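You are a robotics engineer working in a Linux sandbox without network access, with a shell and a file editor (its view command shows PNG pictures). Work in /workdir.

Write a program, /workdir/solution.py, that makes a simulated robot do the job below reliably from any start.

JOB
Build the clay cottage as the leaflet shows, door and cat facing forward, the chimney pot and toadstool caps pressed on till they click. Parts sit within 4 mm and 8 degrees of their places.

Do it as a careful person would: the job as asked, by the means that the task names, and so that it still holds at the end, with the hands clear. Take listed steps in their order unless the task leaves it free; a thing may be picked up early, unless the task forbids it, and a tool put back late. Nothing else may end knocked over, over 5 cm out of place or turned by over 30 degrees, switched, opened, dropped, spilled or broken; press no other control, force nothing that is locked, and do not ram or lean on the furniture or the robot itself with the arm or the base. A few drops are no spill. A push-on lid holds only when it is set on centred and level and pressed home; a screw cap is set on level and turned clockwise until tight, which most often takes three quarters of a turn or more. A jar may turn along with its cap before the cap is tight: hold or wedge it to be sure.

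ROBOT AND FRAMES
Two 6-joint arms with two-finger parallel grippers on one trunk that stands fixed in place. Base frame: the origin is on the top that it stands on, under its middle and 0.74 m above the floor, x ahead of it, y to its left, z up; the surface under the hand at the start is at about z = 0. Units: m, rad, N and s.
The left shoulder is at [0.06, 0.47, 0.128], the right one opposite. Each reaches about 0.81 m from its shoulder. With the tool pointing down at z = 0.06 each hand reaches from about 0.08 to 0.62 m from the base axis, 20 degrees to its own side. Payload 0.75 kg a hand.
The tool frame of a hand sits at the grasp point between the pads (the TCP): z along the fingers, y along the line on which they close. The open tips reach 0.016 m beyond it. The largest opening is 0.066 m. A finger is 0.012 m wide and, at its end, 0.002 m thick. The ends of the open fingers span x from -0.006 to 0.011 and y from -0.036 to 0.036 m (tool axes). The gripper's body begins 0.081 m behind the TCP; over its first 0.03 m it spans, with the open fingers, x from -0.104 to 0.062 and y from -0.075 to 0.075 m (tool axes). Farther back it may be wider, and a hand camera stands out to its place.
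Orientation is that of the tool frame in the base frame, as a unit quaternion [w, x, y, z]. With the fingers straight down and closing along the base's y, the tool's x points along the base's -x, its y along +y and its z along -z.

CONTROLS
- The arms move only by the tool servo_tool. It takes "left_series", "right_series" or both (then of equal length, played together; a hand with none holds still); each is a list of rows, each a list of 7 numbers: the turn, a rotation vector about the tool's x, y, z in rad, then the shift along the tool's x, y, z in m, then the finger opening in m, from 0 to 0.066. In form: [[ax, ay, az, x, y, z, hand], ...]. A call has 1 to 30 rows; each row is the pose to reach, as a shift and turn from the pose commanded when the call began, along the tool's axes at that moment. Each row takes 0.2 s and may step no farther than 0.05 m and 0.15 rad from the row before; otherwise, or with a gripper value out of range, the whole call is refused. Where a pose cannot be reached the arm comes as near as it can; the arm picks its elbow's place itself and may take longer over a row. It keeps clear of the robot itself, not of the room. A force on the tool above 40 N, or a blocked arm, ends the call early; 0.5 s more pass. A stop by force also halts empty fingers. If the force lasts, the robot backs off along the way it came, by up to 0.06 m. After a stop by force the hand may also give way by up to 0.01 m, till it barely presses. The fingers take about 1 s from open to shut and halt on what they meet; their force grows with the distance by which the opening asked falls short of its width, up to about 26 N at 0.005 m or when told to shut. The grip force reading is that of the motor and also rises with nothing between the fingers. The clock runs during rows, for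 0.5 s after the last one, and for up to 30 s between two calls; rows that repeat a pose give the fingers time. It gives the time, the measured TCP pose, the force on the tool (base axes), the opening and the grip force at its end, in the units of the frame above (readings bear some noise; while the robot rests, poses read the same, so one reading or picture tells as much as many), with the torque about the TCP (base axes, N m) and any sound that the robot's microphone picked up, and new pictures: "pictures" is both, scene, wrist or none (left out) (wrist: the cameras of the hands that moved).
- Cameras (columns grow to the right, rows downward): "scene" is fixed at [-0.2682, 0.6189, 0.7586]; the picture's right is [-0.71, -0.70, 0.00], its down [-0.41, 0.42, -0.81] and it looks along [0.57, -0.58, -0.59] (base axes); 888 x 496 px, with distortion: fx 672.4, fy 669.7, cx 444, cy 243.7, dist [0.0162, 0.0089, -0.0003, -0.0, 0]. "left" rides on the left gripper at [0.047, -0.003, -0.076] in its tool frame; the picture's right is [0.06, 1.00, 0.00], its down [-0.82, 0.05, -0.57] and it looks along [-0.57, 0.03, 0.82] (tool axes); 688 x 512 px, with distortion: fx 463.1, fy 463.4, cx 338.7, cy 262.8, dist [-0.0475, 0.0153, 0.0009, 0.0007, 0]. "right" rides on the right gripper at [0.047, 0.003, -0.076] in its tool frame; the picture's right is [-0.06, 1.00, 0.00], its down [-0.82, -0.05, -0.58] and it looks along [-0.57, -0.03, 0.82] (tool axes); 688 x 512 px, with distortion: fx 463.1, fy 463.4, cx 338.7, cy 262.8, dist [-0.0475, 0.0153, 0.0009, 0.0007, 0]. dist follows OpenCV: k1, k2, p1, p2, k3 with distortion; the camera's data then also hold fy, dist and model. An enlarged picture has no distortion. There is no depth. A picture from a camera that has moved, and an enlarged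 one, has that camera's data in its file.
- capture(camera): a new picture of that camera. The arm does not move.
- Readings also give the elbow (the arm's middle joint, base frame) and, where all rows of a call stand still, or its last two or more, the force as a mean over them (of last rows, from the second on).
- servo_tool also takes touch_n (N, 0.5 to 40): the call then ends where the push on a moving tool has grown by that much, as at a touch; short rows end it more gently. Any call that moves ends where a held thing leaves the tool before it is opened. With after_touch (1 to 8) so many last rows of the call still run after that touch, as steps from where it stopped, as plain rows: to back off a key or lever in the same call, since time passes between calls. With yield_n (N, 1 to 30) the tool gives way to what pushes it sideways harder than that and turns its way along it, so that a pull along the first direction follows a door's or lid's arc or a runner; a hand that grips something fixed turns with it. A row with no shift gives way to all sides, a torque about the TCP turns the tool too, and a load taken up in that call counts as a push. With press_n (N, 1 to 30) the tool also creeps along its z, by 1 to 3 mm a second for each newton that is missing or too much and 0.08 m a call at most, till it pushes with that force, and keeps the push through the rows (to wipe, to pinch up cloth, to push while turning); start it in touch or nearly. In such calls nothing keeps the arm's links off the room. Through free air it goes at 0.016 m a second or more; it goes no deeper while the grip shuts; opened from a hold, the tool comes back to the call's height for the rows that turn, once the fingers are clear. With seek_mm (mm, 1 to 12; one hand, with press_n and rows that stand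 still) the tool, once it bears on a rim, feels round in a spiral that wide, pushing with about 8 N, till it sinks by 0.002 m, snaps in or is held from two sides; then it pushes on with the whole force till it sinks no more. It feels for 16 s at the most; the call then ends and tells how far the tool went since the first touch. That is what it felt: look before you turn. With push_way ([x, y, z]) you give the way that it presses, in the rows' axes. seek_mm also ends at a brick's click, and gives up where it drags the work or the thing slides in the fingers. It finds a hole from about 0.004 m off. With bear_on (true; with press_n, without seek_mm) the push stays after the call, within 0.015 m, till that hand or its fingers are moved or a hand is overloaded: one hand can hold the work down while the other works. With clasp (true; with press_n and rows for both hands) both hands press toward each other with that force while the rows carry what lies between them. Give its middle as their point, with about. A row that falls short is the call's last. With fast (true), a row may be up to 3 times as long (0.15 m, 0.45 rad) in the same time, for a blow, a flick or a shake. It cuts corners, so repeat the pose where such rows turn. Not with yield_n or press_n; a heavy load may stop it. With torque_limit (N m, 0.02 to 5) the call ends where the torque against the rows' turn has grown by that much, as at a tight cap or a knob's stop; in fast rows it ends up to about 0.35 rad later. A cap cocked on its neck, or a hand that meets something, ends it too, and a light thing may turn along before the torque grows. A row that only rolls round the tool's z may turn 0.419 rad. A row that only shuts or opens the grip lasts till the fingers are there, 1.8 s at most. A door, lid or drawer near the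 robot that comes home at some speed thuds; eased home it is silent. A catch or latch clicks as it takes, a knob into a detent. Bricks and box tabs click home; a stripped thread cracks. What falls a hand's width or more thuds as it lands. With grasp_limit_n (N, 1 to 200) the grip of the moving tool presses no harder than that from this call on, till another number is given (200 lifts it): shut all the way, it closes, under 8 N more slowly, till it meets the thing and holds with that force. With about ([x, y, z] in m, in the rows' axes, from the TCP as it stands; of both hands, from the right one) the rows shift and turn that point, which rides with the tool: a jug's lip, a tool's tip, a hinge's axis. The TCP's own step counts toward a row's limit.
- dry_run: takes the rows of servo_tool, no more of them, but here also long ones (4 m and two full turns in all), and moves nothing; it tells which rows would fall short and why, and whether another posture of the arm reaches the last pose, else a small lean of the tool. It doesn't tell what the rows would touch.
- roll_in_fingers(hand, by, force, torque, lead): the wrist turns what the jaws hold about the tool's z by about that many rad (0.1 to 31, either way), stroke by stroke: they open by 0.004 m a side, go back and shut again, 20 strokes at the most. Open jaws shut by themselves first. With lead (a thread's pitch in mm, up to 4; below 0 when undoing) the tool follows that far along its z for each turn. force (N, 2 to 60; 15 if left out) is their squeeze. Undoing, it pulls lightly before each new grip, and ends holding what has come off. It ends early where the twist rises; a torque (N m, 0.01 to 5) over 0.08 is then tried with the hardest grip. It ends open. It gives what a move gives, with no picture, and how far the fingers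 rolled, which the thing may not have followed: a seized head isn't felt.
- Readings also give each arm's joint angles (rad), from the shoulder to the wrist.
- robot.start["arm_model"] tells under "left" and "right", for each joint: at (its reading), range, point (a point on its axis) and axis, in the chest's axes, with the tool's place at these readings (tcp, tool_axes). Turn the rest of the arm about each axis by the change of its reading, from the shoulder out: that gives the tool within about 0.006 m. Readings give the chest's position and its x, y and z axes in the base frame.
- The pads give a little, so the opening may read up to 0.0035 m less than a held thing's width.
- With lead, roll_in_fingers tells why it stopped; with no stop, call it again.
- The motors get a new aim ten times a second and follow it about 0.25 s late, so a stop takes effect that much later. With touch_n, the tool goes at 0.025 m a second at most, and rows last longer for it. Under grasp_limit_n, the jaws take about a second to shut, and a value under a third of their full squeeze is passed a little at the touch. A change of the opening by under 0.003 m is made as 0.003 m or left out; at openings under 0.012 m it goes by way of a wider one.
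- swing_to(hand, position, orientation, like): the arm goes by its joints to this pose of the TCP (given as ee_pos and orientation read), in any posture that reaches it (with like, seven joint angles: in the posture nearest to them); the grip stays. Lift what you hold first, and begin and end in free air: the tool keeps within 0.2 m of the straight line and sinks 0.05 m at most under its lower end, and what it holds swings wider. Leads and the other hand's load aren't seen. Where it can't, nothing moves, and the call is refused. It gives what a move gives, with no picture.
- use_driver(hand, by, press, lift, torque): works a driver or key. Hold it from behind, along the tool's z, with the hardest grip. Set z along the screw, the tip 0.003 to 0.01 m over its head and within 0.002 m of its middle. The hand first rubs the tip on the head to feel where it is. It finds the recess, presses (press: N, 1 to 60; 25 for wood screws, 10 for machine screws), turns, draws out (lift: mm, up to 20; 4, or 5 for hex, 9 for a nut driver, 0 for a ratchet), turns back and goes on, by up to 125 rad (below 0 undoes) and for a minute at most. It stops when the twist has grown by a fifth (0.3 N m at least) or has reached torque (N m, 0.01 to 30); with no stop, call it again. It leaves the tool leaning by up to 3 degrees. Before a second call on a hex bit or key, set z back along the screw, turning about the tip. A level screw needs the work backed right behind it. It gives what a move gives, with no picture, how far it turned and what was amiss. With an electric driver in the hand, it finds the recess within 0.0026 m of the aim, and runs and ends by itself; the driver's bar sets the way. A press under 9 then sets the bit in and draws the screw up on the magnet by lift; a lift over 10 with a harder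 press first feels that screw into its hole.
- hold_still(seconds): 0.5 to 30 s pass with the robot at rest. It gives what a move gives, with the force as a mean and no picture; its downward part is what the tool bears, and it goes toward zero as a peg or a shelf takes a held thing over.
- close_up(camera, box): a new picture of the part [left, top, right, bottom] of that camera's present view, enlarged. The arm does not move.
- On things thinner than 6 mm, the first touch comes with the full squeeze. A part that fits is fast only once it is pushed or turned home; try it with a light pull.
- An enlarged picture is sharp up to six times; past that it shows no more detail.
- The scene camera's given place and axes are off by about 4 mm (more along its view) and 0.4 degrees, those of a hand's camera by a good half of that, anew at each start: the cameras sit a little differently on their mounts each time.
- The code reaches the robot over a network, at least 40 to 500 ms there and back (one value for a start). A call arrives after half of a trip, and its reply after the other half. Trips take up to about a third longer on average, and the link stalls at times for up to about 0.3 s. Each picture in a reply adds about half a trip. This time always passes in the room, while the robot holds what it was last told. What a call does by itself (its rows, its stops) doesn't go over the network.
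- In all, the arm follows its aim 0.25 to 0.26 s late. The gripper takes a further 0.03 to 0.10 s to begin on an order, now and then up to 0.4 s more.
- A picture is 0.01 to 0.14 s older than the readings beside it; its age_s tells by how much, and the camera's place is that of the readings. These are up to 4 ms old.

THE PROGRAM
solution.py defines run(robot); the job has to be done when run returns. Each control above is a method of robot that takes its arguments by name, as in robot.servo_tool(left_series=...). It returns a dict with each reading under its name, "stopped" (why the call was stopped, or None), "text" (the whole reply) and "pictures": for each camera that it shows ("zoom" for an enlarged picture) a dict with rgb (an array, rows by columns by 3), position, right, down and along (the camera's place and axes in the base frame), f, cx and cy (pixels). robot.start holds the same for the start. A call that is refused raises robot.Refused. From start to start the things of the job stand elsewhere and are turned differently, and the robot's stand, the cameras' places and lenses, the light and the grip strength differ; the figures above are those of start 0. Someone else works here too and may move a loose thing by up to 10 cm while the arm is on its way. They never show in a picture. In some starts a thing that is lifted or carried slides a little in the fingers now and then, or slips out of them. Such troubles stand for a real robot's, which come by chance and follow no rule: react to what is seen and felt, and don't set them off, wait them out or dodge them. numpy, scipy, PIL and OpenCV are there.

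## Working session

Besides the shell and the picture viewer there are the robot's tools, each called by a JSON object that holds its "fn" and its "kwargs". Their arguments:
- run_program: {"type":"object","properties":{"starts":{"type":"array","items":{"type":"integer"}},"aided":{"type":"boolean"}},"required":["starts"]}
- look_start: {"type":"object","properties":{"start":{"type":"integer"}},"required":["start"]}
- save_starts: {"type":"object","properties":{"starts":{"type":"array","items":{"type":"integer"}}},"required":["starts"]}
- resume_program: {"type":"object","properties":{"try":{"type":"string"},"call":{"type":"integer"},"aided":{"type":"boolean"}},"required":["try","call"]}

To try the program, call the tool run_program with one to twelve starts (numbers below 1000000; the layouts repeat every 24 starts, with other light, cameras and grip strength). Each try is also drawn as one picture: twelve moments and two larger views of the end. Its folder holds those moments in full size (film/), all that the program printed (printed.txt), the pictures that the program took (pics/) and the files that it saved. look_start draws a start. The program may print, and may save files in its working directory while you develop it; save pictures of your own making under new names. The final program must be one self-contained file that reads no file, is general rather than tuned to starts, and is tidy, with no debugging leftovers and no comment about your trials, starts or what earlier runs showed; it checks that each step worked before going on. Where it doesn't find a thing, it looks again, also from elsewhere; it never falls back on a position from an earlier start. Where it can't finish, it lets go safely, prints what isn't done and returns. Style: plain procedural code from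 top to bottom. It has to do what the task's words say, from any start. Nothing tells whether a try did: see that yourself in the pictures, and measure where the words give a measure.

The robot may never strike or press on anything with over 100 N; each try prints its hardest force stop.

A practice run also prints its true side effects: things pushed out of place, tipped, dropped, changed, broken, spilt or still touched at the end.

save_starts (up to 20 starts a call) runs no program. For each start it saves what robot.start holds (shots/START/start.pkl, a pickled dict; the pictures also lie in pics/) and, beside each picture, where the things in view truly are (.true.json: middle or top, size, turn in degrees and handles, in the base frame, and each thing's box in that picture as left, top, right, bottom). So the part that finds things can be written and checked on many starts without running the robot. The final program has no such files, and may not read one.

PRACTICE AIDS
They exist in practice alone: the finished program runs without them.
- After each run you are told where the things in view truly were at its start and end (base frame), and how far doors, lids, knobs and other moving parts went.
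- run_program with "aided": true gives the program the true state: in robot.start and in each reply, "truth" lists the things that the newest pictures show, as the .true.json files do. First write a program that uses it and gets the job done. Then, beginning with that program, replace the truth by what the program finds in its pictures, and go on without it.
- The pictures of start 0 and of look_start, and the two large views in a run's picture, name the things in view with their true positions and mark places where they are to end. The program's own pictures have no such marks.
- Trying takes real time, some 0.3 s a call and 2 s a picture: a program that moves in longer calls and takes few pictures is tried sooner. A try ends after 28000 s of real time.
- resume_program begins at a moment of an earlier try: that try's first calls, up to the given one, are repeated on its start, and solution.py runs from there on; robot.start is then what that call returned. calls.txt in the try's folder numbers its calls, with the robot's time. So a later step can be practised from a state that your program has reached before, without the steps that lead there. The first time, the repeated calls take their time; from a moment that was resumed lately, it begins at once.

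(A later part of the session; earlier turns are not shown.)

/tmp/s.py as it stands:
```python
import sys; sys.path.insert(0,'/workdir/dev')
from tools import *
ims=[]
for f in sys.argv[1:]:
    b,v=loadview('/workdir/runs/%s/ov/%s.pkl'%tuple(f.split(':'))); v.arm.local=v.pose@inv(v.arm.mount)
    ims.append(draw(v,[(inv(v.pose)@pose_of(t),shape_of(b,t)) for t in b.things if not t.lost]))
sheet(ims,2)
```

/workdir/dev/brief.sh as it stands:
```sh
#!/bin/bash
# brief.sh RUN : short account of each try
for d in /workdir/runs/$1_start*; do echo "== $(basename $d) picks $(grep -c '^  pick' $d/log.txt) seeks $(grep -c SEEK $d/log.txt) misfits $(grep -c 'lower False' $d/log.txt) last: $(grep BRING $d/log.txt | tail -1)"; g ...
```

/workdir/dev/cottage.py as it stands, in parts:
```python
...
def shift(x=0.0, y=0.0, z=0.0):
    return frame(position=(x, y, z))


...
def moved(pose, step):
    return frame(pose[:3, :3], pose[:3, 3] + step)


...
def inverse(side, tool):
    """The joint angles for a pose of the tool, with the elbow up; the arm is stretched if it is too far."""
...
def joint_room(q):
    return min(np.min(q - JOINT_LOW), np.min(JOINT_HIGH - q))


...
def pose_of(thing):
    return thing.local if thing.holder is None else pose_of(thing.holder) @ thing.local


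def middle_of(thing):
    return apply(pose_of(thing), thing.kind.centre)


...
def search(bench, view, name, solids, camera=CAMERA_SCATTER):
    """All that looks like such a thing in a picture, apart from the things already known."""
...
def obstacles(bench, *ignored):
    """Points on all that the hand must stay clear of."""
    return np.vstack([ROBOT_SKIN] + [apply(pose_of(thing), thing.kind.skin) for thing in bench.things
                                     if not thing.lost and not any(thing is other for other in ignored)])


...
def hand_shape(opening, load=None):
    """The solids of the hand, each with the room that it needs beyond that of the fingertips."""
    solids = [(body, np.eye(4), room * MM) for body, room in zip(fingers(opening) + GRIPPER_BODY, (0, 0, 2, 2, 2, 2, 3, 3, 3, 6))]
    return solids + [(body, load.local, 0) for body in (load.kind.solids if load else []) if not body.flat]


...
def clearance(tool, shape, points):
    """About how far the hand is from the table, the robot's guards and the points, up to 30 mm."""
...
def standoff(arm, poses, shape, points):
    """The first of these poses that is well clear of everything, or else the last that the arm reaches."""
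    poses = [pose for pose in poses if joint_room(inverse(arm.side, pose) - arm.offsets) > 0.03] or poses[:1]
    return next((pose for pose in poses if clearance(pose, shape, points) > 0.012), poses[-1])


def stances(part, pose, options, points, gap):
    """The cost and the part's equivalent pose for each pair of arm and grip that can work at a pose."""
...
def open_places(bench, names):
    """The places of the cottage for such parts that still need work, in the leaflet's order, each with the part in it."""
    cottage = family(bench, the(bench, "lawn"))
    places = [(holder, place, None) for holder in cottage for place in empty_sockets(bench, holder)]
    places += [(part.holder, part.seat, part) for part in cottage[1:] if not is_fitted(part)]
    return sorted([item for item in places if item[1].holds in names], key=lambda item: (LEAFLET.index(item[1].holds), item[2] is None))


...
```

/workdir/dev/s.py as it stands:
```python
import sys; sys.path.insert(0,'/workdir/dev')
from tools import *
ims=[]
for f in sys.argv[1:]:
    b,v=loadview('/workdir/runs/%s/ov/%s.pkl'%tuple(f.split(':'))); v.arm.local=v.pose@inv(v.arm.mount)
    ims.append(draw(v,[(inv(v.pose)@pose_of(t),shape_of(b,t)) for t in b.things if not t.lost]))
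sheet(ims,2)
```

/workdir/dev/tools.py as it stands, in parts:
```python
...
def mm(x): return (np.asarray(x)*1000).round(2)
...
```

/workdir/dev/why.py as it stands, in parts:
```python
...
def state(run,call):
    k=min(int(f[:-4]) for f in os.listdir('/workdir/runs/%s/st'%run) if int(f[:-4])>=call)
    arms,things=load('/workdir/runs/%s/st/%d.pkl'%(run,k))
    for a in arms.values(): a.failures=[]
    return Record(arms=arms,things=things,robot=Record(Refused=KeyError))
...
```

```bash
cd /workdir; grep -B22 -A12 "TROUBLE" runs/033_start60/log.txt | cut -c1-170; echo ======; grep -B20 -A8 "TROUBLE" runs/033_start63/log.txt | cut -c1-170; grep "^ plan" runs/033_start63/log.txt | awk '{print $2,$3,$5,$NF}' | tr '\n' ';'
```

```text
      glide #585 TOUCH by [ 0.2 -0.2 -3. ] miss [-0.2  0.4  0.6] F [-0.3, 0.9, 2.9] 
      glide #586 TOUCH by [ 0.2 -0.4 -3.1] miss [-0.2  0.4  0.5] F [1.1, 1.0, 2.8] 
      glide #587 TOUCH by [ 0.2 -0.4 -2.5] miss [0.6 0.4 0.8] F [1.1, 1.1, 1.9] 
   lower True
      glide #589 TOUCH by [ 0.7 -5.1 14.1] miss [-1.5 -0.9 -0.7] F [0.1, -0.1, -4.9] 
      glide #590 TOUCH by [  1.6 -11.8  32.9] miss [-2.1 -1.2 -0.8] F [-0.7, -0.1, -3.8] 
   snap #592 right
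    obs lawn s0.53 n322 sh0.21 [-0.2 -0.  -0. ] [-0.3  0.1 -0.1] 
    part stem s0.62 n67 sh0.71 [ 0. -0.  0.] [-0. -0. -0.]
BRING ['cap'] #592
 plan cap right cost 5.7 grip 10.0 to stem [ 0.  0. 38.] cpu 4.1
  pick cap #592 t=930
   snap #596 right
    obs cap s0.61 n92 sh0.62 [-0.2  0.1  1.4] [ 0.  -0.  -0.1] 
      glide #598 free by [  1.    1.9 -10.6] miss [-0.2  0.4  1.2] F [0.2, 0.8, 2.7] 
      glide #599 free by [  1.7   1.9 -16.9] miss [ 0.3 -0.1 -0.4] F [0.7, 0.7, 3.2] 
      TEXT #600 ["right hand out of reach, approached as far as the arm can: row 3 (row 3: the arm would meet the robot's body; short by 0.003 m and 0.0 rad)"]
      glide #600 free by [  0.9   1.8 -11.4] miss [-0.6 -0.3  3.4] F [-0.6, 1.0, 2.5] 
      glide #601 free by [-0.5 -1.5  8.4] miss [ 0.1 -1.3  1.2] F [1.2, 0.9, -3.9] 
      glide #602 free by [  1.   3. -13.] miss [-0.6 -0.6  2.6] F [0.1, -0.2, 3.5] 
      glide #603 free by [-0.5 -1.2  9.2] miss [-0.2 -1.6  1.6] F [0.8, -0.6, -5.1] 
      glide #604 free by [  1.3   3.3 -13.5] miss [-0.5 -1.3  4. ] F [0.0, 0.6, 3.4] 
 TROUBLE #604 something keeps the fingers from the cap
      glide #605 TOUCH by [ 0.  0. 45.] miss [-0.3 -2.2  1.1] F [-0.4, 0.1, -3.7] 
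BRING ['cap'] #606
 plan cap right cost 5.1 grip 10.0 to stem [ 0.  0. 38.] cpu 4.6
  pick cap #606 t=954
   snap #608 right
    obs cap s0.64 n92 sh0.62 [ 0.   0.1 -0.2] [-0.  0. -0.] 
      glide #610 free by [  0.7   2.3 -12. ] miss [ 0.9 -0.7 -2.6] F [0.8, 0.0, 4.5] 
      glide #611 free by [ -0.8   3.5 -13.2] miss [ 0.9 -0.  -1.8] F [0.9, -0.2, 3.2] 
      glide #612 free by [ -0.8   2.1 -10. ] miss [ 0.4 -0.1 -0.7] F [0.0, -0.3, 3.0] 
      glide #614 TOUCH by [0. 0. 8.] miss [ 0.2 -1.6 -1.1] F [0.9, -0.1, -4.1] 
      glide #615 free by [ 0.  0. 25.] miss [ 0.1 -1.4 -1.9] F [0.4, 0.1, -4.0] 
   snap #616 right
======
      glide #693 TOUCH by [-0.   0.3 -2.1] miss [ 0.  -0.3  0. ] F [1.5, -0.8, 2.0] 
   lower True
      glide #695 TOUCH by [ 0.1 -0.3 15. ] miss [ 0.3  0.3 -1.2] F [0.2, -0.6, -4.5] 
      glide #696 TOUCH by [ 0.2 -0.8 35. ] miss [ 0.8  1.4 -0.7] F [-0.4, -1.8, -4.2] 
   snap #698 left
    obs rack s0.40 n457 sh0.15 [ 0.3  0.  -1.3] [-0.5 -0.1 -0.6] 
    part fence s0.39 n168 sh0.43 [-0.1  0.1  0. ] [ 0.4 -0.   0.1]
BRING ['fence'] #698
 plan fence right cost 5.4 grip 20.0 to lawn [ 16. -62.   5.] cpu 0.6
  pick fence #698 t=1455
   snap #702 right
    obs rack s0.55 n755 sh0.48 [ 0.6 -1.4 -2.3] [-0.1 -0.2 -0.2] 
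    part fence s0.50 n240 sh0.50 [-0.1 -1.7 -0. ] [-1.6  0.1  0.1]
      glide #704 free by [  1.2   3.6 -13.6] miss [-0.2  0.1  2. ] F [-0.2, 0.8, 3.1] 
      glide #705 free by [  0.2   5.7 -16.9] miss [ 0.8 -1.7 -0.6] F [-1.9, -7.7, 0.6] 
      glide #706 free by [ -0.9   6.  -10.6] miss [0.4 1.  2.5] F [-1.2, -2.9, 1.3] 
      glide #707 free by [-0.4 -5.3  8.7] miss [-1.   0.5  0.1] F [3.6, 9.5, -1.1] 
      glide #708 free by [  1.    3.7 -11.3] miss [-0.2 -0.5 -1.8] F [-2.5, -8.5, -0.2] 
      glide #709 free by [ 0.2 -3.8 13. ] miss [ 0.5 -0.5 -0.4] F [3.4, 9.9, -1.7] 
      glide #710 free by [ -0.5   4.8 -10.9] miss [ 1.8 -2.3 -1.6] F [-2.6, -7.8, 1.5] 
 TROUBLE #710 something keeps the fingers from the fence
      glide #711 TOUCH by [ 0.  0. 45.] miss [-0.6 -0.8  1.4] F [1.2, 2.2, -2.0] 
BRING ['fence'] #712
 plan fence right cost 13.2 grip 20.0 to lawn [ 16. -62.   5.] cpu 3.7
  pick fence #712 t=1484
   snap #714 right
    obs rack s0.55 n764 sh0.48 [-0.2 -0.1 -0. ] [ 0. -0. -0.] 
    part fence s0.50 n248 sh0.51 [ 0.  -0.7  0.1] [-1.3 -0.1  0. ]
      glide #716 free by [ -1.    4.2 -12.6] miss [-0.9 -0.8  0.7] F [-0.9, -1.3, 0.9] 
light left 8.6 5.0;log right 2.4 4.0;log right 2.0 4.3;log right 2.1 3.0;log right 1.9 4.4;door right 6.4 0.6;wall left 3.7 0.6;wall left 4.3 0.2;wall left 3.7 0.2;roof left 1.8 2.0;roof right 2.6 0.3;pot right 10.0 15.6;pot left 7.6 0.9;stem right 3.6 4.2;stem right 4.7 7.3;cap right 5.8 3.6;cap right 4.9 3.8;cat right 4.5 0.4;fence right 11.2 0.4;fence left 3.6 3.4;fence right 5.4 0.6;fence right 13.2 3.7;
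```

{"fn": "run_program", "kwargs": {"starts": [64,65,66,67,68,69,70,71]}}

```text
start 64: the program ran to its end; ended at 1433 s after 819 calls; force stops 0; side effects: none; picture: runs/034_start64/film.png
truly, at the start (base frame, m): cottage lawn middle [0.261, -0.157, 0.008], turned 145.0 degrees; battery tea light middle [0.428, 0.13, 0.018], turned -36.0 degrees; blue door wall middle [0.265, 0.004, 0.039], turned 0.0 degrees; window wall middle [0.265, 0.039, 0.039], turned 0.0 degrees; window wall middle [0.265, 0.073, 0.039], turned 0.0 degrees; window wall middle [0.265, 0.107, 0.039], turned 0.0 degrees; corner log middle [0.246, -0.346, 0.039], turned -90.0 degrees; corner log middle [0.246, -0.39, 0.039], turned -90.0 degrees; corner log middle [0.294, -0.346, 0.039], turned -90.0 degrees; corner log middle [0.294, -0.39, 0.039], turned -90.0 degrees; cottage roof middle [0.379, 0.243, 0.028], turned 61.0 degrees; toadstool stem middle [0.218, -0.48, 0.023], turned -46.0 degrees; toadstool stem middle [0.441, -0.084, 0.023], turned 175.0 degrees; picket fence middle [0.265, 0.175, 0.024], turned 0.0 degrees; picket fence middle [0.265, 0.141, 0.024], turned 0.0 degrees; cat figure middle [0.437, -0.17, 0.026], turned -85.0 degrees
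truly, at the end (base frame, m): cottage lawn middle [0.261, -0.157, 0.008], turned 145.0 degrees; battery tea light middle [0.273, -0.184, 0.023], turned -78.0 degrees; blue door wall middle [0.294, -0.153, 0.039], turned 145.0 degrees; window wall middle [0.252, -0.213, 0.039], turned -35.0 degrees; window wall middle [0.243, -0.163, 0.039], turned 55.0 degrees; corner log middle [0.323, -0.175, 0.039], turned -155.0 degrees; corner log middle [0.223, -0.192, 0.039], turned -95.0 degrees; corner log middle [0.264, -0.134, 0.039], turned -95.0 degrees; cottage roof middle [0.272, -0.184, 0.094], turned 145.0 degrees; toadstool stem middle [0.2, -0.119, 0.028], turned 79.0 degrees; toadstool stem middle [0.183, -0.163, 0.028], turned 110.0 degrees; picket fence middle [0.283, -0.096, 0.024], turned -35.0 degrees; picket fence middle [0.35, -0.144, 0.024], turned -35.0 degrees; cat figure middle [0.234, -0.077, 0.031], turned 145.0 degrees; chimney pot middle [0.226, -0.188, 0.12], turned -168.0 degrees; toadstool cap middle [0.2, -0.119, 0.052], turned 174.0 degrees
The cottage is built.
calls 819 clock 1433.2

start 65: the program ran to its end; ended at 1372 s after 739 calls; force stops 0; side effects: none; picture: runs/034_start65/film.png
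truly, at the start (base frame, m): cottage lawn middle [0.178, -0.155, 0.008], turned 71.0 degrees; battery tea light middle [0.394, 0.147, 0.018], turned -118.0 degrees; blue door wall middle [0.265, 0.004, 0.039], turned 0.0 degrees; window wall middle [0.265, 0.039, 0.039], turned 0.0 degrees; window wall middle [0.265, 0.073, 0.039], turned 0.0 degrees; window wall middle [0.265, 0.107, 0.039], turned 0.0 degrees; corner log middle [0.246, -0.346, 0.039], turned -90.0 degrees; corner log middle [0.246, -0.39, 0.039], turned -90.0 degrees; corner log middle [0.294, -0.346, 0.039], turned -90.0 degrees; corner log middle [0.294, -0.39, 0.039], turned -90.0 degrees; cottage roof middle [0.429, -0.195, 0.028], turned -84.0 degrees; toadstool stem middle [0.521, -0.451, 0.023], turned -94.0 degrees; toadstool stem middle [0.297, -0.316, 0.023], turned -134.0 degrees; picket fence middle [0.265, 0.175, 0.024], turned 0.0 degrees; picket fence middle [0.265, 0.141, 0.024], turned 0.0 degrees; cat figure middle [0.383, -0.442, 0.026], turned -75.0 degrees
truly, at the end (base frame, m): cottage lawn middle [0.178, -0.155, 0.008], turned 71.0 degrees; battery tea light middle [0.156, -0.174, 0.023], turned -110.0 degrees; blue door wall middle [0.191, -0.186, 0.039], turned 71.0 degrees; window wall middle [0.122, -0.163, 0.039], turned 71.0 degrees; window wall middle [0.145, -0.209, 0.039], turned 161.0 degrees; window wall middle [0.168, -0.141, 0.039], turned 161.0 degrees; corner log middle [0.11, -0.197, 0.039], turned -34.0 degrees; corner log middle [0.178, -0.22, 0.039], turned -91.0 degrees; corner log middle [0.134, -0.129, 0.039], turned -50.0 degrees; corner log middle [0.201, -0.152, 0.039], turned -139.0 degrees; cottage roof middle [0.156, -0.174, 0.094],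 turned 71.0 degrees; toadstool stem middle [0.15, -0.083, 0.028], turned -120.0 degrees; toadstool stem middle [0.197, -0.086, 0.028], turned 171.0 degrees; picket fence middle [0.242, -0.16, 0.024], turned 71.0 degrees; cat figure middle [0.248, -0.108, 0.031], turned 72.0 degrees; chimney pot middle [0.139, -0.131, 0.12], turned 178.0 degrees
The cottage is built.
calls 739 clock 1371.6

start 66: the program ran to its end; ended at 1173 s after 688 calls; force stops 0; side effects: none; picture: runs/034_start66/film.png
truly, at the start (base frame, m): cottage lawn middle [0.242, -0.224, 0.008], turned 7.0 degrees; battery tea light middle [0.29, -0.088, 0.018], turned -15.0 degrees; blue door wall middle [0.265, 0.004, 0.039], turned 0.0 degrees; window wall middle [0.265, 0.039, 0.039], turned 0.0 degrees; window wall middle [0.265, 0.073, 0.039], turned 0.0 degrees; window wall middle [0.265, 0.107, 0.039], turned 0.0 degrees; corner log middle [0.246, -0.346, 0.039], turned -90.0 degrees; corner log middle [0.246, -0.39, 0.039], turned -90.0 degrees; corner log middle [0.294, -0.346, 0.039], turned -90.0 degrees; corner log middle [0.294, -0.39, 0.039], turned -90.0 degrees; cottage roof middle [0.408, 0.013, 0.028], turned -86.0 degrees; toadstool stem middle [0.44, -0.302, 0.023], turned 8.0 degrees; toadstool stem middle [0.194, -0.466, 0.023], turned 15.0 degrees; picket fence middle [0.265, 0.175, 0.024], turned 0.0 degrees; picket fence middle [0.265, 0.141, 0.024], turned 0.0 degrees; cat figure middle [0.445, -0.508, 0.026], turned -80.0 degrees
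truly, at the end (base frame, m): cottage lawn middle [0.242, -0.224, 0.008], turned 7.0 degrees; battery tea light middle [0.215, -0.213, 0.023], turned -8.0 degrees; blue door wall middle [0.22, -0.25, 0.039], turned 7.0 degrees; window wall middle [0.211, -0.176, 0.039], turned 6.0 degrees; window wall middle [0.179, -0.216, 0.039], turned 97.0 degrees; window wall middle [0.251, -0.208, 0.039], turned 97.0 degrees; corner log middle [0.175, -0.18, 0.039], turned -38.0 degrees; corner log middle [0.183, -0.252, 0.039], turned -114.0 degrees; corner log middle [0.247, -0.171, 0.039], turned -70.0 degrees; corner log middle [0.255, -0.243, 0.039], turned -129.0 degrees; cottage roof middle [0.216, -0.211, 0.094], turned 6.0 degrees; toadstool stem middle [0.296, -0.167, 0.028], turned 79.0 degrees; toadstool stem middle [0.313, -0.212, 0.028], turned -33.0 degrees; picket fence middle [0.265, -0.284, 0.024], turned 7.0 degrees; picket fence middle [0.183, -0.293, 0.024], turned 7.0 degrees; cat figure middle [0.315, -0.266, 0.031], turned 7.0 degrees
The cottage is built.
calls 688 clock 1173.3

start 67: the program ran to its end; ended at 1512 s after 773 calls; force stops 0; side effects: none; picture: runs/034_start67/film.png
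truly, at the start (base frame, m): cottage lawn middle [0.241, -0.121, 0.008], turned -86.0 degrees; battery tea light middle [0.395, 0.002, 0.018], turned 65.0 degrees; blue door wall middle [0.215, 0.054, 0.039], turned 0.0 degrees; window wall middle [0.215, 0.089, 0.039], turned 0.0 degrees; window wall middle [0.215, 0.123, 0.039], turned 0.0 degrees; window wall middle [0.215, 0.157, 0.039], turned 0.0 degrees; corner log middle [0.196, -0.296, 0.039], turned -90.0 degrees; corner log middle [0.196, -0.34, 0.039], turned -90.0 degrees; corner log middle [0.244, -0.296, 0.039], turned -90.0 degrees; corner log middle [0.244, -0.34, 0.039], turned -90.0 degrees; cottage roof middle [0.479, 0.24, 0.028], turned 43.0 degrees; toadstool stem middle [0.128, -0.184, 0.023], turned 177.0 degrees; toadstool stem middle [0.131, -0.361, 0.023], turned 19.0 degrees; picket fence middle [0.215, 0.225, 0.024], turned 0.0 degrees; picket fence middle [0.215, 0.191, 0.024], turned 0.0 degrees; cat figure middle [0.423, -0.172, 0.026], turned 122.0 degrees
truly, at the end (base frame, m): cottage lawn middle [0.241, -0.121, 0.008], turned -86.0 degrees; battery tea light middle [0.254, -0.094, 0.023], turned 77.0 degrees; blue door wall middle [0.217, -0.097, 0.039], turned -87.0 degrees; window wall middle [0.29, -0.092, 0.039], turned -86.0 degrees; window wall middle [0.252, -0.059, 0.039], turned 4.0 degrees; corner log middle [0.288, -0.056, 0.039], turned -41.0 degrees; corner log middle [0.216, -0.061, 0.039], turned -132.0 degrees; corner log middle [0.222, -0.133, 0.039], turned -117.0 degrees; cottage roof middle [0.255, -0.095, 0.094], turned -86.0 degrees; picket fence middle [0.18, -0.14, 0.024], turned -86.0 degrees; picket fence middle [0.175, -0.058, 0.024], turned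 -87.0 degrees; cat figure middle [0.195, -0.192, 0.031], turned -86.0 degrees; chimney pot middle [0.287, -0.129, 0.12], turned -72.0 degrees; toadstool cap middle [0.25, -0.193, 0.052], turned 164.0 degrees; orange t-shirt middle [0.288, 0.585, 0.022], its own corners (two of the hem, then the upper outer ends) [[0.338, 0.609, 0.003], [0.284, 0.579, 0.002], [0.255, 0.647, 0.001], [0.332, 0.47, 0.002]], the middle of its top edge [0.243, 0.55, 0.002], 22% lying open; button box middle [0.275, -0.651, 0.014], turned -85.0 degrees
The cottage is built.
calls 773 clock 1511.6

start 68: the program ran to its end; ended at 1487 s after 741 calls; force stops 0; side effects: none; picture: runs/034_start68/film.png
truly, at the start (base frame, m): cottage lawn middle [0.266, -0.171, 0.008], turned -89.0 degrees; battery tea light middle [0.102, -0.162, 0.018], turned 154.0 degrees; blue door wall middle [0.215, 0.004, 0.039], turned 0.0 degrees; window wall middle [0.215, 0.039, 0.039], turned 0.0 degrees; window wall middle [0.215, 0.073, 0.039], turned 0.0 degrees; window wall middle [0.215, 0.107, 0.039], turned 0.0 degrees; corner log middle [0.196, -0.346, 0.039], turned -90.0 degrees; corner log middle [0.196, -0.39, 0.039], turned -90.0 degrees; corner log middle [0.244, -0.346, 0.039], turned -90.0 degrees; corner log middle [0.244, -0.39, 0.039], turned -90.0 degrees; cottage roof middle [0.333, 0.087, 0.028], turned 168.0 degrees; toadstool stem middle [0.385, -0.248, 0.023], turned 79.0 degrees; toadstool stem middle [0.134, -0.046, 0.023], turned 119.0 degrees; picket fence middle [0.215, 0.175, 0.024], turned 0.0 degrees; picket fence middle [0.215, 0.141, 0.024], turned 0.0 degrees; cat figure middle [0.324, -0.488, 0.026], turned 137.0 degrees
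truly, at the end (base frame, m): cottage lawn middle [0.266, -0.171, 0.008], turned -89.0 degrees; blue door wall middle [0.244, -0.147, 0.039], turned -88.0 degrees; window wall middle [0.28, -0.109, 0.039], turned 1.0 degrees; corner log middle [0.316, -0.108, 0.039], turned -44.0 degrees; corner log middle [0.244, -0.11, 0.039], turned -134.0 degrees; corner log middle [0.245, -0.183, 0.039], turned -119.0 degrees; cottage roof middle [0.281, -0.145, 0.094], turned -89.0 degrees; toadstool stem middle [0.272, -0.243, 0.028], turned 93.0 degrees; toadstool stem middle [0.317, -0.23, 0.028], turned -143.0 degrees; picket fence middle [0.204, -0.188, 0.024], turned -89.0 degrees; picket fence middle [0.203, -0.106, 0.024], turned -89.0 degrees; cat figure middle [0.218, -0.24, 0.031], turned -89.0 degrees; chimney pot middle [0.311, -0.181, 0.12], turned -70.0 degrees; toadstool cap middle [0.272, -0.243, 0.052], turned -126.0 degrees; toadstool cap middle [0.317, -0.23, 0.052], turned 100.0 degrees; orange t-shirt middle [0.288, 0.535, 0.022], its own corners (two of the hem, then the upper outer ends) [[0.338, 0.559, 0.003], [0.284, 0.529, 0.002], [0.256, 0.597, 0.001], [0.332, 0.42, 0.002]], the middle of its top edge [0.243, 0.5, 0.002], 22% lying open
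The cottage is built.
calls 741 clock 1486.5

start 69: the program ran to its end; ended at 1826 s after 1042 calls; force stops 0; side effects: none; picture: runs/034_start69/film.png
truly, at the start (base frame, m): cottage lawn middle [0.188, -0.143, 0.008], turned 104.0 degrees; blue door wall middle [0.265, 0.004, 0.039], turned 0.0 degrees; window wall middle [0.265, 0.039, 0.039], turned 0.0 degrees; window wall middle [0.265, 0.073, 0.039], turned 0.0 degrees; window wall middle [0.265, 0.107, 0.039], turned 0.0 degrees; corner log middle [0.246, -0.346, 0.039], turned -90.0 degrees; corner log middle [0.246, -0.39, 0.039], turned -90.0 degrees; corner log middle [0.294, -0.346, 0.039], turned -90.0 degrees; corner log middle [0.294, -0.39, 0.039], turned -90.0 degrees; cottage roof middle [0.538, 0.144, 0.028], turned 179.0 degrees; toadstool stem middle [0.368, -0.366, 0.023], turned 172.0 degrees; toadstool stem middle [0.419, -0.472, 0.023], turned 179.0 degrees; picket fence middle [0.265, 0.175, 0.024], turned 0.0 degrees; picket fence middle [0.265, 0.141, 0.024], turned 0.0 degrees; cat figure middle [0.167, -0.393, 0.026], turned 67.0 degrees; chimney pot middle [0.385, -0.318, 0.009], turned -116.0 degrees
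truly, at the end (base frame, m): cottage lawn middle [0.189, -0.143, 0.008], turned 104.0 degrees; battery tea light middle [0.18, -0.171, 0.023], turned -119.0 degrees; blue door wall middle [0.217, -0.162, 0.039], turned 104.0 degrees; window wall middle [0.145, -0.18, 0.039], turned 103.0 degrees; window wall middle [0.171, -0.136, 0.039], turned 13.0 degrees; corner log middle [0.136, -0.144, 0.039], turned -62.0 degrees; corner log middle [0.207, -0.127, 0.039], turned -110.0 degrees; cottage roof middle [0.18, -0.171, 0.094], turned 103.0 degrees; toadstool stem middle [0.168, -0.074, 0.028], turned 172.0 degrees; toadstool stem middle [0.126, -0.096, 0.028], turned -143.0 degrees; picket fence middle [0.245, -0.113, 0.024], turned 104.0 degrees; picket fence middle [0.265, -0.193, 0.024], turned 103.0 degrees; cat figure middle [0.222, -0.064, 0.031], turned 104.0 degrees; chimney pot middle [0.142, -0.142, 0.12], turned -167.0 degrees; toadstool cap middle [0.126, -0.096, 0.052], turned -8.0 degrees; toadstool cap middle [0.168, -0.074, 0.052], turned -140.0 degrees
The cottage is built.
calls 1042 clock 1826.1

start 70: the program ran to its end; ended at 840 s after 457 calls; force stops 0; side effects: none; picture: runs/034_start70/film.png
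truly, at the start (base frame, m): cottage lawn middle [0.147, -0.13, 0.008], turned -92.0 degrees; battery tea light middle [0.096, 0.041, 0.018], turned 139.0 degrees; blue door wall middle [0.215, 0.054, 0.039], turned 0.0 degrees; window wall middle [0.215, 0.089, 0.039], turned 0.0 degrees; window wall middle [0.215, 0.123, 0.039], turned 0.0 degrees; window wall middle [0.215, 0.157, 0.039], turned 0.0 degrees; corner log middle [0.196, -0.296, 0.039], turned -90.0 degrees; corner log middle [0.196, -0.34, 0.039], turned -90.0 degrees; corner log middle [0.244, -0.296, 0.039], turned -90.0 degrees; corner log middle [0.244, -0.34, 0.039], turned -90.0 degrees; cottage roof middle [0.341, 0.278, 0.028], turned 104.0 degrees; toadstool stem middle [0.355, -0.255, 0.023], turned 73.0 degrees; toadstool stem middle [0.398, -0.404, 0.023], turned -26.0 degrees; picket fence middle [0.215, 0.191, 0.024], turned 0.0 degrees; cat figure middle [0.404, -0.274, 0.026], turned 65.0 degrees; chimney pot middle [0.572, -0.353, 0.009], turned -22.0 degrees
truly, at the end (base frame, m): cottage lawn middle [0.147, -0.13, 0.008], turned -92.0 degrees; blue door wall middle [0.126, -0.104, 0.039], turned -92.0 degrees; window wall middle [0.164, -0.069, 0.039], turned -2.0 degrees; corner log middle [0.2, -0.07, 0.039], turned -48.0 degrees; corner log middle [0.128, -0.068, 0.039], turned -62.0 degrees; corner log middle [0.125, -0.14, 0.039], turned -122.0 degrees; cottage roof middle [0.163, -0.104, 0.094], turned -92.0 degrees; toadstool stem middle [0.355, -0.255, 0.023], turned 73.0 degrees; toadstool stem middle [0.398, -0.404, 0.023], turned -26.0 degrees; picket fence middle [0.215, 0.225, 0.024], turned 0.0 degrees; picket fence middle [0.215, 0.191, 0.024], turned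 0.0 degrees; cat figure middle [0.404, -0.274, 0.026], turned 65.0 degrees; chimney pot middle [0.572, -0.353, 0.009], turned -22.0 degrees; toadstool cap middle [0.12, -0.269, 0.009], turned -160.0 degrees; toadstool cap middle [0.402, -0.179, 0.009], turned 22.0 degrees; button box middle [0.275, -0.651, 0.014], turned -85.0 degrees
Stopping, because no hand can carry the pot to its place
Not done: fence, fence, cap, cap, cat, pot, stem, stem
calls 457 clock 840.4

start 71: the program ran to its end; ended at 1208 s after 759 calls; force stops 0; side effects: none; picture: runs/034_start71/film.png
truly, at the start (base frame, m): cottage lawn middle [0.311, -0.096, 0.008], turned -63.0 degrees; battery tea light middle [0.398, 0.242, 0.018], turned 164.0 degrees; blue door wall middle [0.215, 0.054, 0.039], turned 0.0 degrees; window wall middle [0.215, 0.089, 0.039], turned 0.0 degrees; window wall middle [0.215, 0.123, 0.039], turned 0.0 degrees; window wall middle [0.215, 0.157, 0.039], turned 0.0 degrees; corner log middle [0.196, -0.296, 0.039], turned -90.0 degrees; corner log middle [0.196, -0.34, 0.039], turned -90.0 degrees; corner log middle [0.244, -0.296, 0.039], turned -90.0 degrees; corner log middle [0.244, -0.34, 0.039], turned -90.0 degrees; cottage roof middle [0.363, 0.106, 0.028], turned 11.0 degrees; toadstool stem middle [0.041, -0.307, 0.023], turned 170.0 degrees; toadstool stem middle [0.167, -0.203, 0.023], turned 140.0 degrees; picket fence middle [0.215, 0.225, 0.024], turned 0.0 degrees; picket fence middle [0.215, 0.191, 0.024], turned 0.0 degrees; cat figure middle [0.436, -0.451, 0.026], turned -179.0 degrees
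truly, at the end (base frame, m): cottage lawn middle [0.311, -0.096, 0.008], turned -63.0 degrees; battery tea light middle [0.313, -0.066, 0.023], turned 60.0 degrees; blue door wall middle [0.279, -0.083, 0.039], turned -63.0 degrees; window wall middle [0.297, -0.035, 0.039], turned 27.0 degrees; corner log middle [0.329, -0.018, 0.039], turned -33.0 degrees; corner log middle [0.265, -0.051, 0.039], turned -109.0 degrees; corner log middle [0.297, -0.115, 0.039], turned -93.0 degrees; cottage roof middle [0.314, -0.067, 0.094], turned -63.0 degrees; picket fence middle [0.263, -0.138, 0.024], turned -63.0 degrees; picket fence middle [0.226, -0.064, 0.024], turned -63.0 degrees; cat figure middle [0.296, -0.178, 0.031], turned -63.0 degrees; chimney pot middle [0.357, -0.085, 0.12], turned -49.0 degrees; toadstool cap middle [0.346, -0.159, 0.052], turned -74.0 degrees; button box middle [0.275, -0.651, 0.014], turned -85.0 degrees; magnet box middle [0.18, -0.651, 0.015], turned -94.0 degrees; address label middle [0.42, -0.706, 0.075], turned -90.0 degrees
The cottage is built.
calls 759 clock 1208.2
```

```bash
cd /workdir; bash dev/brief.sh 034 500; grep -n "" runs/034_start70/log.txt | tail -75 | cut -c1-190 | grep -v glide; head -1 runs/034_start70/log.txt; cat dev/why.py
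```

```text
== 034_start64 picks 24 seeks 0 misfits 0 last: BRING ['fence'] #782

The cottage is built.
calls 819 clock 1433.2
== 034_start65 picks 22 seeks 0 misfits 0 last: BRING ['fence'] #698

The cottage is built.
calls 739 clock 1371.6
== 034_start66 picks 20 seeks 0 misfits 0 last: BRING ['fence'] #650

The cottage is built.
calls 688 clock 1173.3
== 034_start67 picks 22 seeks 0 misfits 0 last: BRING ['fence'] #736
#32 light is not where it was;  find light #33 t=85;

The cottage is built.
calls 773 clock 1511.6
== 034_start68 picks 20 seeks 1 misfits 0 last: BRING ['fence'] #704
#399 roof may have slid in fingers;

The cottage is built.
calls 741 clock 1486.5
== 034_start69 picks 25 seeks 8 misfits 8 last: BRING ['fence'] #1014
#32 light is not where it was;  find light #33 t=72;#218 door may have slid in fingers;#348 wall may have slid in fingers;#1013 lawn is not where it was;  find lawn #1014 t=1781;

The cottage is built.
calls 1042 clock 1826.1
== 034_start70 picks 14 seeks 1 misfits 0 last: BRING ['pot'] #439
#389 there is no free way for right hand;#390 there is no free way for right hand;#391 there is no free way for right hand;#391 no hand can carry pot to its place;  find pot #391 t=650;#406 no hand can carry pot to its place;  find pot #407 t=719;#422 no hand can carry pot to its place;  find pot #423 t=759;#438 no hand can carry pot to its place;  find pot #439 t=797;

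Stopping, because no hand can carry the pot to its place
Not done: fence, fence, cap, cap, cat, pot, stem, stem
calls 457 clock 840.4
== 034_start71 picks 21 seeks 0 misfits 0 last: BRING ['fence'] #719

The cottage is built.
calls 759 clock 1208.2
458:   lower True
461:   snap #385 left
462:    obs lawn s0.61 n85 sh0.07 [ 0.5 -0.5 -2.3] [ 0. -0. -0.] 
463:    part roof s0.63 n342 sh0.33 [-1.9  0.9  1.2] [0.2 0.7 0.3]
464:BRING ['pot'] #385
465:   snap #388 right
466:    obs pot s0.65 n46 sh0.70 [ 0.3 -0.9  0.1] [ 0.5  0.  -0. ] 
467:    WAY pot [ 0.5 -1.  26.9] [-179.7    0.     3.7] [0.4, 0.53]
468: plan pot right cost 13.0 grip 90.0 to None [135.04   6.64   9.5 ] cpu 17.5
469:  pick pot #389 t=602
470: TROUBLE #389 there is no free way for the right hand
472:BRING ['pot'] #390
473: plan pot right cost 21.0 grip 90.0 to None [135.04   6.64   9.5 ] cpu 24.1
474:  pick pot #390 t=623
475: TROUBLE #390 there is no free way for the right hand
477:BRING ['pot'] #391
478: plan pot right cost 29.0 grip 90.0 to None [135.04   6.64   9.5 ] cpu 29.9
479:  pick pot #391 t=650
480: TROUBLE #391 there is no free way for the right hand
481:BRING ['pot'] #391
482: TROUBLE #391 no hand can carry the pot to its place
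483:BRING ['pot'] #391
484:  find pot #391 t=650
485:   snap #393 right
486:   snap #395 right
487:   snap #397 right
488:   snap #401 right
489:   snap #405 right
490:    obs pot s0.62 n53 sh0.80 [ 1.4 -0.2 -0.4] [ 0.1  0.4 -0.1] 
491:    WAY pot [ 1.8 -0.7 -0.7] [-1.  -1.8 -0.1] [0.52, 0.42]
492: TROUBLE #406 no hand can carry the pot to its place
494:BRING ['pot'] #407
495:  find pot #407 t=719
496:   snap #409 right
497:   snap #411 right
498:   snap #413 right
499:   snap #417 right
500:   snap #421 right
501:    obs pot s0.64 n53 sh0.80 [ 1.6  0.1 -0.6] [ 0.3  0.5 -0.1] 
502:    WAY pot [ 2.2 -0.5 -1. ] [-0.7 -1.8 -0.1] [0.54, 0.42]
503: TROUBLE #422 no hand can carry the pot to its place
505:BRING ['pot'] #423
506:  find pot #423 t=759
507:   snap #425 right
508:   snap #427 right
509:   snap #429 right
510:   snap #433 right
511:   snap #437 right
512:    obs pot s0.63 n53 sh0.80 [ 1.1 -0.2 -0.7] [ 0.4  0.4 -0.1] 
513:    WAY pot [ 1.4 -0.7 -1. ] [-0.7 -1.8 -0.1] [0.51, 0.43]
514: TROUBLE #438 no hand can carry the pot to its place
516:BRING ['pot'] #439
517:  find pot #439 t=797
518:   snap #441 right
519:   snap #443 right
520:   snap #445 right
521:   snap #449 right
522:   snap #453 right
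523:    obs pot s0.63 n53 sh0.80 [ 1.8 -0.3 -0.9] [ 0.4  0.4 -0.1] 
524:    WAY pot [ 2.2 -0.8 -1.1] [-0.7 -2.  -0.1] [0.53, 0.35]
525:Stopping, because no hand can carry the pot to its place
526:Not done: fence, fence, cap, cap, cat, pot, stem, stem
   snap #2 left
"""why.py RUN_start:CALL:name : plans for a loose part from the first saved picture state at or after the call"""
import os; os.environ['OMP_NUM_THREADS']=os.environ['OPENBLAS_NUM_THREADS']='1'
import sys; sys.path.insert(0,'/workdir/dev')
from tools import *
def state(run,call):
    k=min(int(f[:-4]) for f in os.listdir('/workdir/runs/%s/st'%run) if int(f[:-4])>=call)
    arms,things=load('/workdir/runs/%s/st/%d.pkl'%(run,k))
    for a in arms.values(): a.failures=[]
    return Record(arms=arms,things=things,robot=Record(Refused=KeyError))
if __name__=='__main__':
  for a in sys.argv[1:]:
    run,call,name=a.split(':'); b=state(run,int(call)); t0=time.time()
    part=min([t for t in named(b,name) if t.holder is None],key=lambda t:pose_of(t)[2,2]); part.lost=False
    h,pl,_=[x for x in open_places(b,[name]) if x[2] is None][0]; pts=obstacles(b,part)
    opts=list(product(b.arms.values(),GRIPS[name]+SPARE_GRIPS[name])); tk=stances(part,pose_of(part),opts,pts,TAKING_GAP)
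    tl=lambda g:round(np.degrees(np.arctan2(g.tool[0,2],-g.tool[2,2])))
    print(a,mm(middle_of(part)).round(),'axis',pose_of(part)[:3,2].round(2),'taking',[(s.arm.side[0],tl(s.grip),round(s.cost)) for s in tk],'free',[(s.arm.side[0],tl(s.grip)) for s in stances(part,pose_of(part),opts,pts[:1],TAKING_GAP)])
    try: r=plan_step(b,part,h,pl,None); print('   plan',r[0].arm.side,tl(r[0].grip),round(r[0].cost),r[1] and r[1].name,mm(r[2].seat[:3,3]).round(),r[2].seat[:3,2].round(1),'%.0fs'%(time.time()-t0))
    except Trouble as e: print('  ',e,'%.0fs'%(time.time()-t0))
```

```bash
cd /workdir; grep "^survey" runs/034_start70/log.txt runs/029_start22/log.txt; grep -A8 "BRING \['pot'\]" runs/029_start22/log.txt | head -12 | cut -c1-160; cat > /tmp/t.py <<'E'
import sys; sys.path.insert(0,'/workdir/dev')
from why import *
b=state('034_start70',390); part=the(b,'pot'); arm=b.arms['right']
h,pl,_=open_places(b,['pot'])[0]; pts=obstacles(b,part)
opts=list(product(b.arms.values(),GRIPS['pot']+SPARE_GRIPS['pot'])); tk=stances(part,pose_of(part),opts,pts,TAKING_GAP)
print(mm(middle_of(part)),pose_of(part)[:3,2], 'leaflet',the(b,'leaflet').local.round(3))
for s in tk:
    planned=pose_of(part)@s.spin@s.grip.tool
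    print('stance',s.cost,s.grip.cost,planned.round(2)[:3],inverse('right',planned))
    shape=hand_shape(WIDE_OPEN); P=obstacles(b)
    for back in np.arange(0,.12,.01):
        p=planned@shift(z=-back); print('  back %.2f'%back,'room %.2f'%joint_room(inverse('right',p)-arm.offsets),'clear',mm(clearance(p,shape,P)), 'narrow',mm(clearance(p,hand_shape(s.grip.width+TAKING_GAP),P)))
    goal=standoff(arm,[planned@shift(z=-back) for back in np.arange(.04,.12,.01)],shape,P)
    for up in np.arange(0,.2,.02): print('  up %.2f'%up,mm(clearance(moved(goal,up*UP),shape,P)),inverse('right',moved(goal,up*UP)))
    for back in np.arange(0,.12,.02): print('  back %.2f'%back,mm(clearance(goal@shift(z=-back),shape,P)))
print(arm.local.round(2),arm.q)
E
python3 /tmp/t.py; python3 dev/s.py 034_start70:388 034_start70:393 034_start70:395 034_start70:397
```

```text
runs/034_start70/log.txt:survey [('lawn', [154.0, -127.0], -91), ('rack', [218.0, 144.0], 1), ('stand', [230.0, -336.0], 1), ('roof', [339.0, 283.0], 105), ('leaflet', [553.0, -134.0], 0), ('cap', [409.0, -172.0], -2), ('cap', [129.0, -267.0], -4), ('cat', [413.0, -267.0], 66), ('pot', [583.0, -343.0], -20), ('light', [100.0, 43.0], 7), ('stem', [408.0, -398.0], -12), ('stem', [363.0, -249.0], -39)]
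runs/029_start22/log.txt:survey [('lawn', [153.0, -127.0], -91), ('rack', [218.0, 145.0], 1), ('stand', [229.0, -336.0], 1), ('roof', [339.0, 283.0], 105), ('leaflet', [553.0, -58.0], 0), ('cap', [409.0, -171.0], -2), ('cap', [129.0, -266.0], -1), ('cat', [413.0, -267.0], 66), ('pot', [583.0, -343.0], 158), ('light', [100.0, 43.0], 8), ('stem', [408.0, -398.0], 14), ('stem', [363.0, -249.0], -22)]
BRING ['pot'] #431
   snap #434 right
    obs pot s0.69 n50 sh0.77 st0.5 [ 0.1  0.8 -0.5] [ 0. -0.  0.] 
    WAY pot [ 1.   0.4 -0.7] [-0.7 -2.4  0. ] [0.59, 0.39]
 plan pot right cost 10.5 grip 90.0 to None [135.04   6.64   9.5 ] cpu 18.8
  pick pot #435 t=787
   snap #439 right
    obs pot s0.66 n78 sh0.72 st1.4 [0.  0.4 0.7] [ 0.7  2.4 -0. ] 
      glide #441 free by [ -1.    2.9 -11.8] miss [ 0.5 -0.5 -0.2] F [10.0, 0.1, -1.6] 
--
BRING ['pot'] #465
 plan pot left cost 6.3 grip 55.0 to roof [36.  30.  40.4] cpu 0.9
[ 583.   -343.9     9.58] [-0.93  0.35  0.04] leaflet [[ 1.    0.   -0.    0.48]
 [-0.    1.    0.   -0.13]
 [ 0.   -0.    1.    0.  ]
 [ 0.    0.    0.    1.  ]]
stance 4.587979411719184 5.960000000000001 [[ 0.28  0.93  0.22  0.58]
 [ 0.65 -0.35  0.67 -0.36]
 [ 0.71 -0.04 -0.71  0.02]] [-0.04  0.65  1.53  0.97  0.97  1.32]
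  back 0.00 room 0.55 clear 1.62 narrow 3.18
  back 0.01 room 0.57 clear 5.9 narrow 5.27
  back 0.02 room 0.58 clear 9.32 narrow 9.32
  back 0.03 room 0.60 clear 14.49 narrow 18.49
  back 0.04 room 0.62 clear 18.2 narrow 20.96
  back 0.05 room 0.64 clear 21.25 narrow 25.25
  back 0.06 room 0.65 clear 24.13 narrow 30.0
  back 0.07 room 0.67 clear 26.09 narrow 30.0
  back 0.08 room 0.68 clear 28.13 narrow 30.0
  back 0.09 room 0.70 clear 30.0 narrow 30.0
  back 0.10 room 0.71 clear 30.0 narrow 30.0
  back 0.11 room 0.72 clear 30.0 narrow 30.0
  up 0.00 18.2 [-0.1   0.58  1.56  0.93  1.04  1.34]
  up 0.02 14.89 [-0.1   0.54  1.54  0.91  1.07  1.38]
  up 0.04 15.2 [-0.1   0.51  1.52  0.88  1.1   1.43]
  up 0.06 10.87 [-0.1   0.48  1.5   0.87  1.14  1.48]
  up 0.08 7.83 [-0.1   0.46  1.47  0.85  1.17  1.52]
  up 0.10 12.89 [-0.1   0.43  1.43  0.83  1.21  1.57]
  up 0.12 16.95 [-0.1   0.42  1.39  0.82  1.25  1.61]
  up 0.14 21.98 [-0.1   0.4   1.35  0.8   1.29  1.66]
  up 0.16 30.0 [-0.1   0.39  1.3   0.79  1.33  1.7 ]
  up 0.18 29.78 [-0.1   0.38  1.24  0.78  1.38  1.75]
  back 0.00 18.2
  back 0.02 24.13
  back 0.04 28.13
  back 0.06 30.0
  back 0.08 30.0
  back 0.10 30.0
[[-0.91 -0.24  0.33  0.48]
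 [-0.23  0.97  0.08 -0.36]
 [-0.34 -0.   -0.94  0.16]
 [ 0.    0.    0.    1.  ]] [ 0.24  0.07  1.76 -0.02  1.02  0.01]
```

View /workdir/v/a.png

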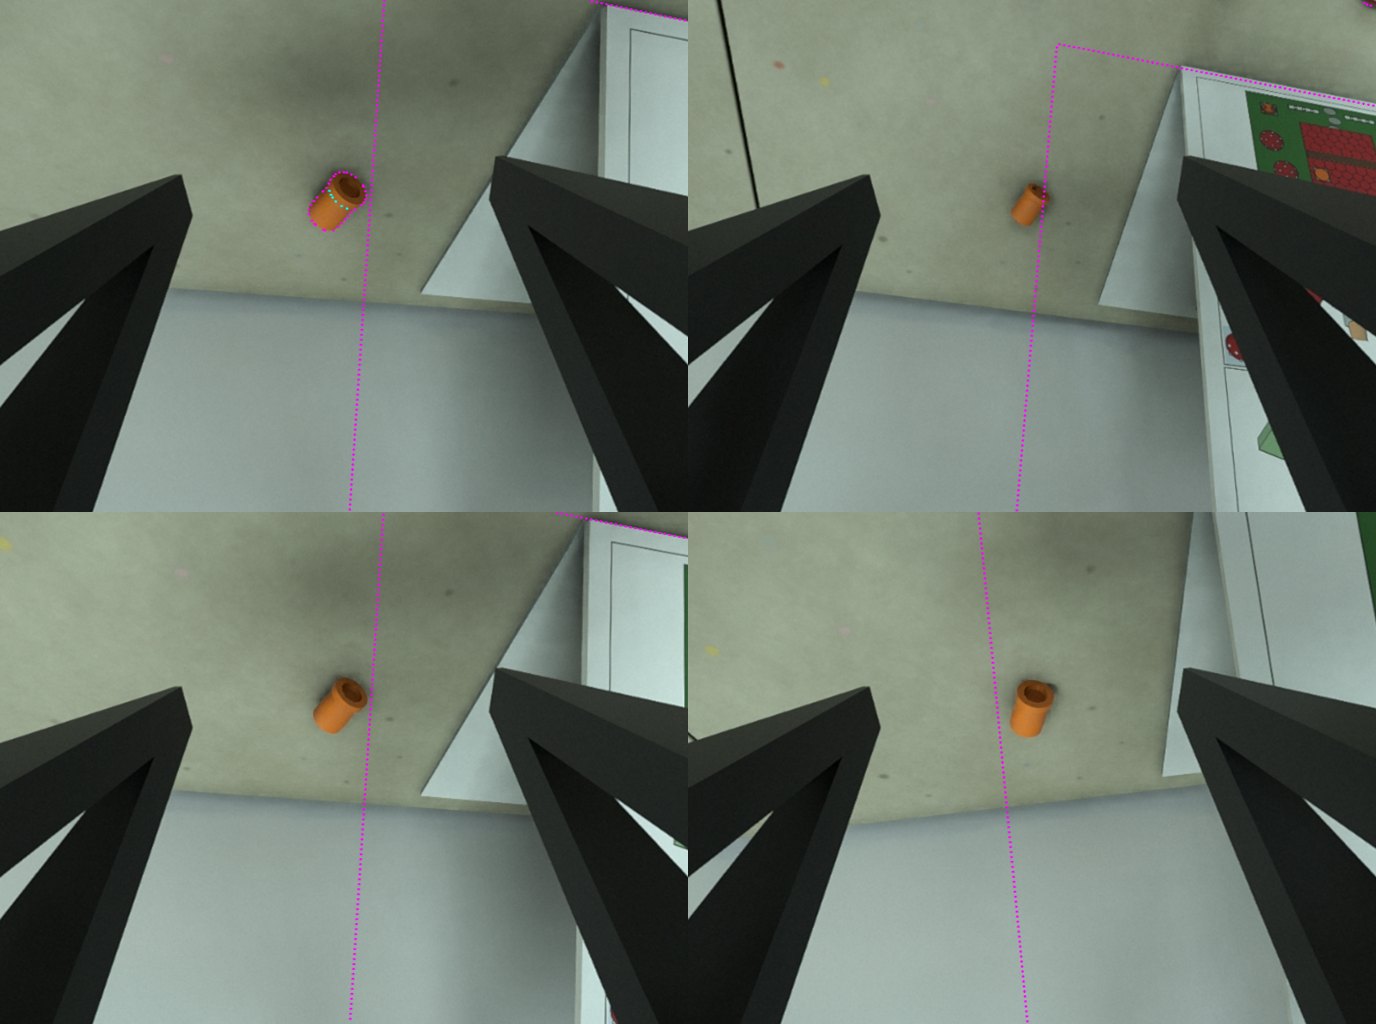

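```bash
cd /workdir; python3 - <<'E'
import re,glob,collections
d=collections.defaultdict(list)
for f in sorted(glob.glob('runs/0[23]*_start*/log.txt')):
    s=open(f).read(); m=re.search(r"\('rack', \[(.*?), (.*?)\].*\('leaflet', \[(.*?), (.*?)\], (.*?)\)",s)
    run,st=re.search(r'(\d+)_start(\d+)',f).groups()
    if m and int(run)>=24: r=list(map(float,m.groups())); d[int(st)%24].append('%s:(%d,%d,%d)'%(st,r[2]-r[0],r[3]-r[1],r[4]))
    elif int(run)>=24 and 'survey' in s: d[int(st)%24].append(st+':none')
for k in sorted(d): print(k,*d[k])
E
```

```text
0 0:(341,-246,0)
1 1:(345,-250,1)
2 2:(344,-232,1)
4 4:(319,-238,-5)
8 56:(340,-249,0)
9 9:(344,-219,2) 57:(344,-217,2)
10 10:(319,-262,5) 58:(319,-261,5)
11 11:(346,-314,-1) 59:(345,-315,-1)
12 60:(340,-251,-1)
13 13:(328,-265,1) 61:(325,-172,1)
14 14:(351,-234,0) 62:(351,-235,0)
15 15:(328,-259,3) 15:(328,-259,3) 15:(328,-259,3) 63:(329,-259,3)
16 16:(335,-285,-1) 64:(334,-285,-1)
17 17:(338,-204,4) 17:(337,-203,4) 17:(338,-204,4) 65:(338,-203,4)
18 18:(342,-282,-1) 66:(342,-282,-1)
19 19:(340,-254,1) 67:(340,-255,1)
20 20:(317,-183,7) 68:(316,-183,7)
21 21:(339,-317,-3) 21:(339,-316,-3) 21:(339,-316,-3) 69:(339,-317,-3)
22 22:(335,-202,0) 22:(335,-202,0) 22:(335,-203,0) 70:(335,-278,0)
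23 23:(339,-246,0) 71:(339,-246,0)
```

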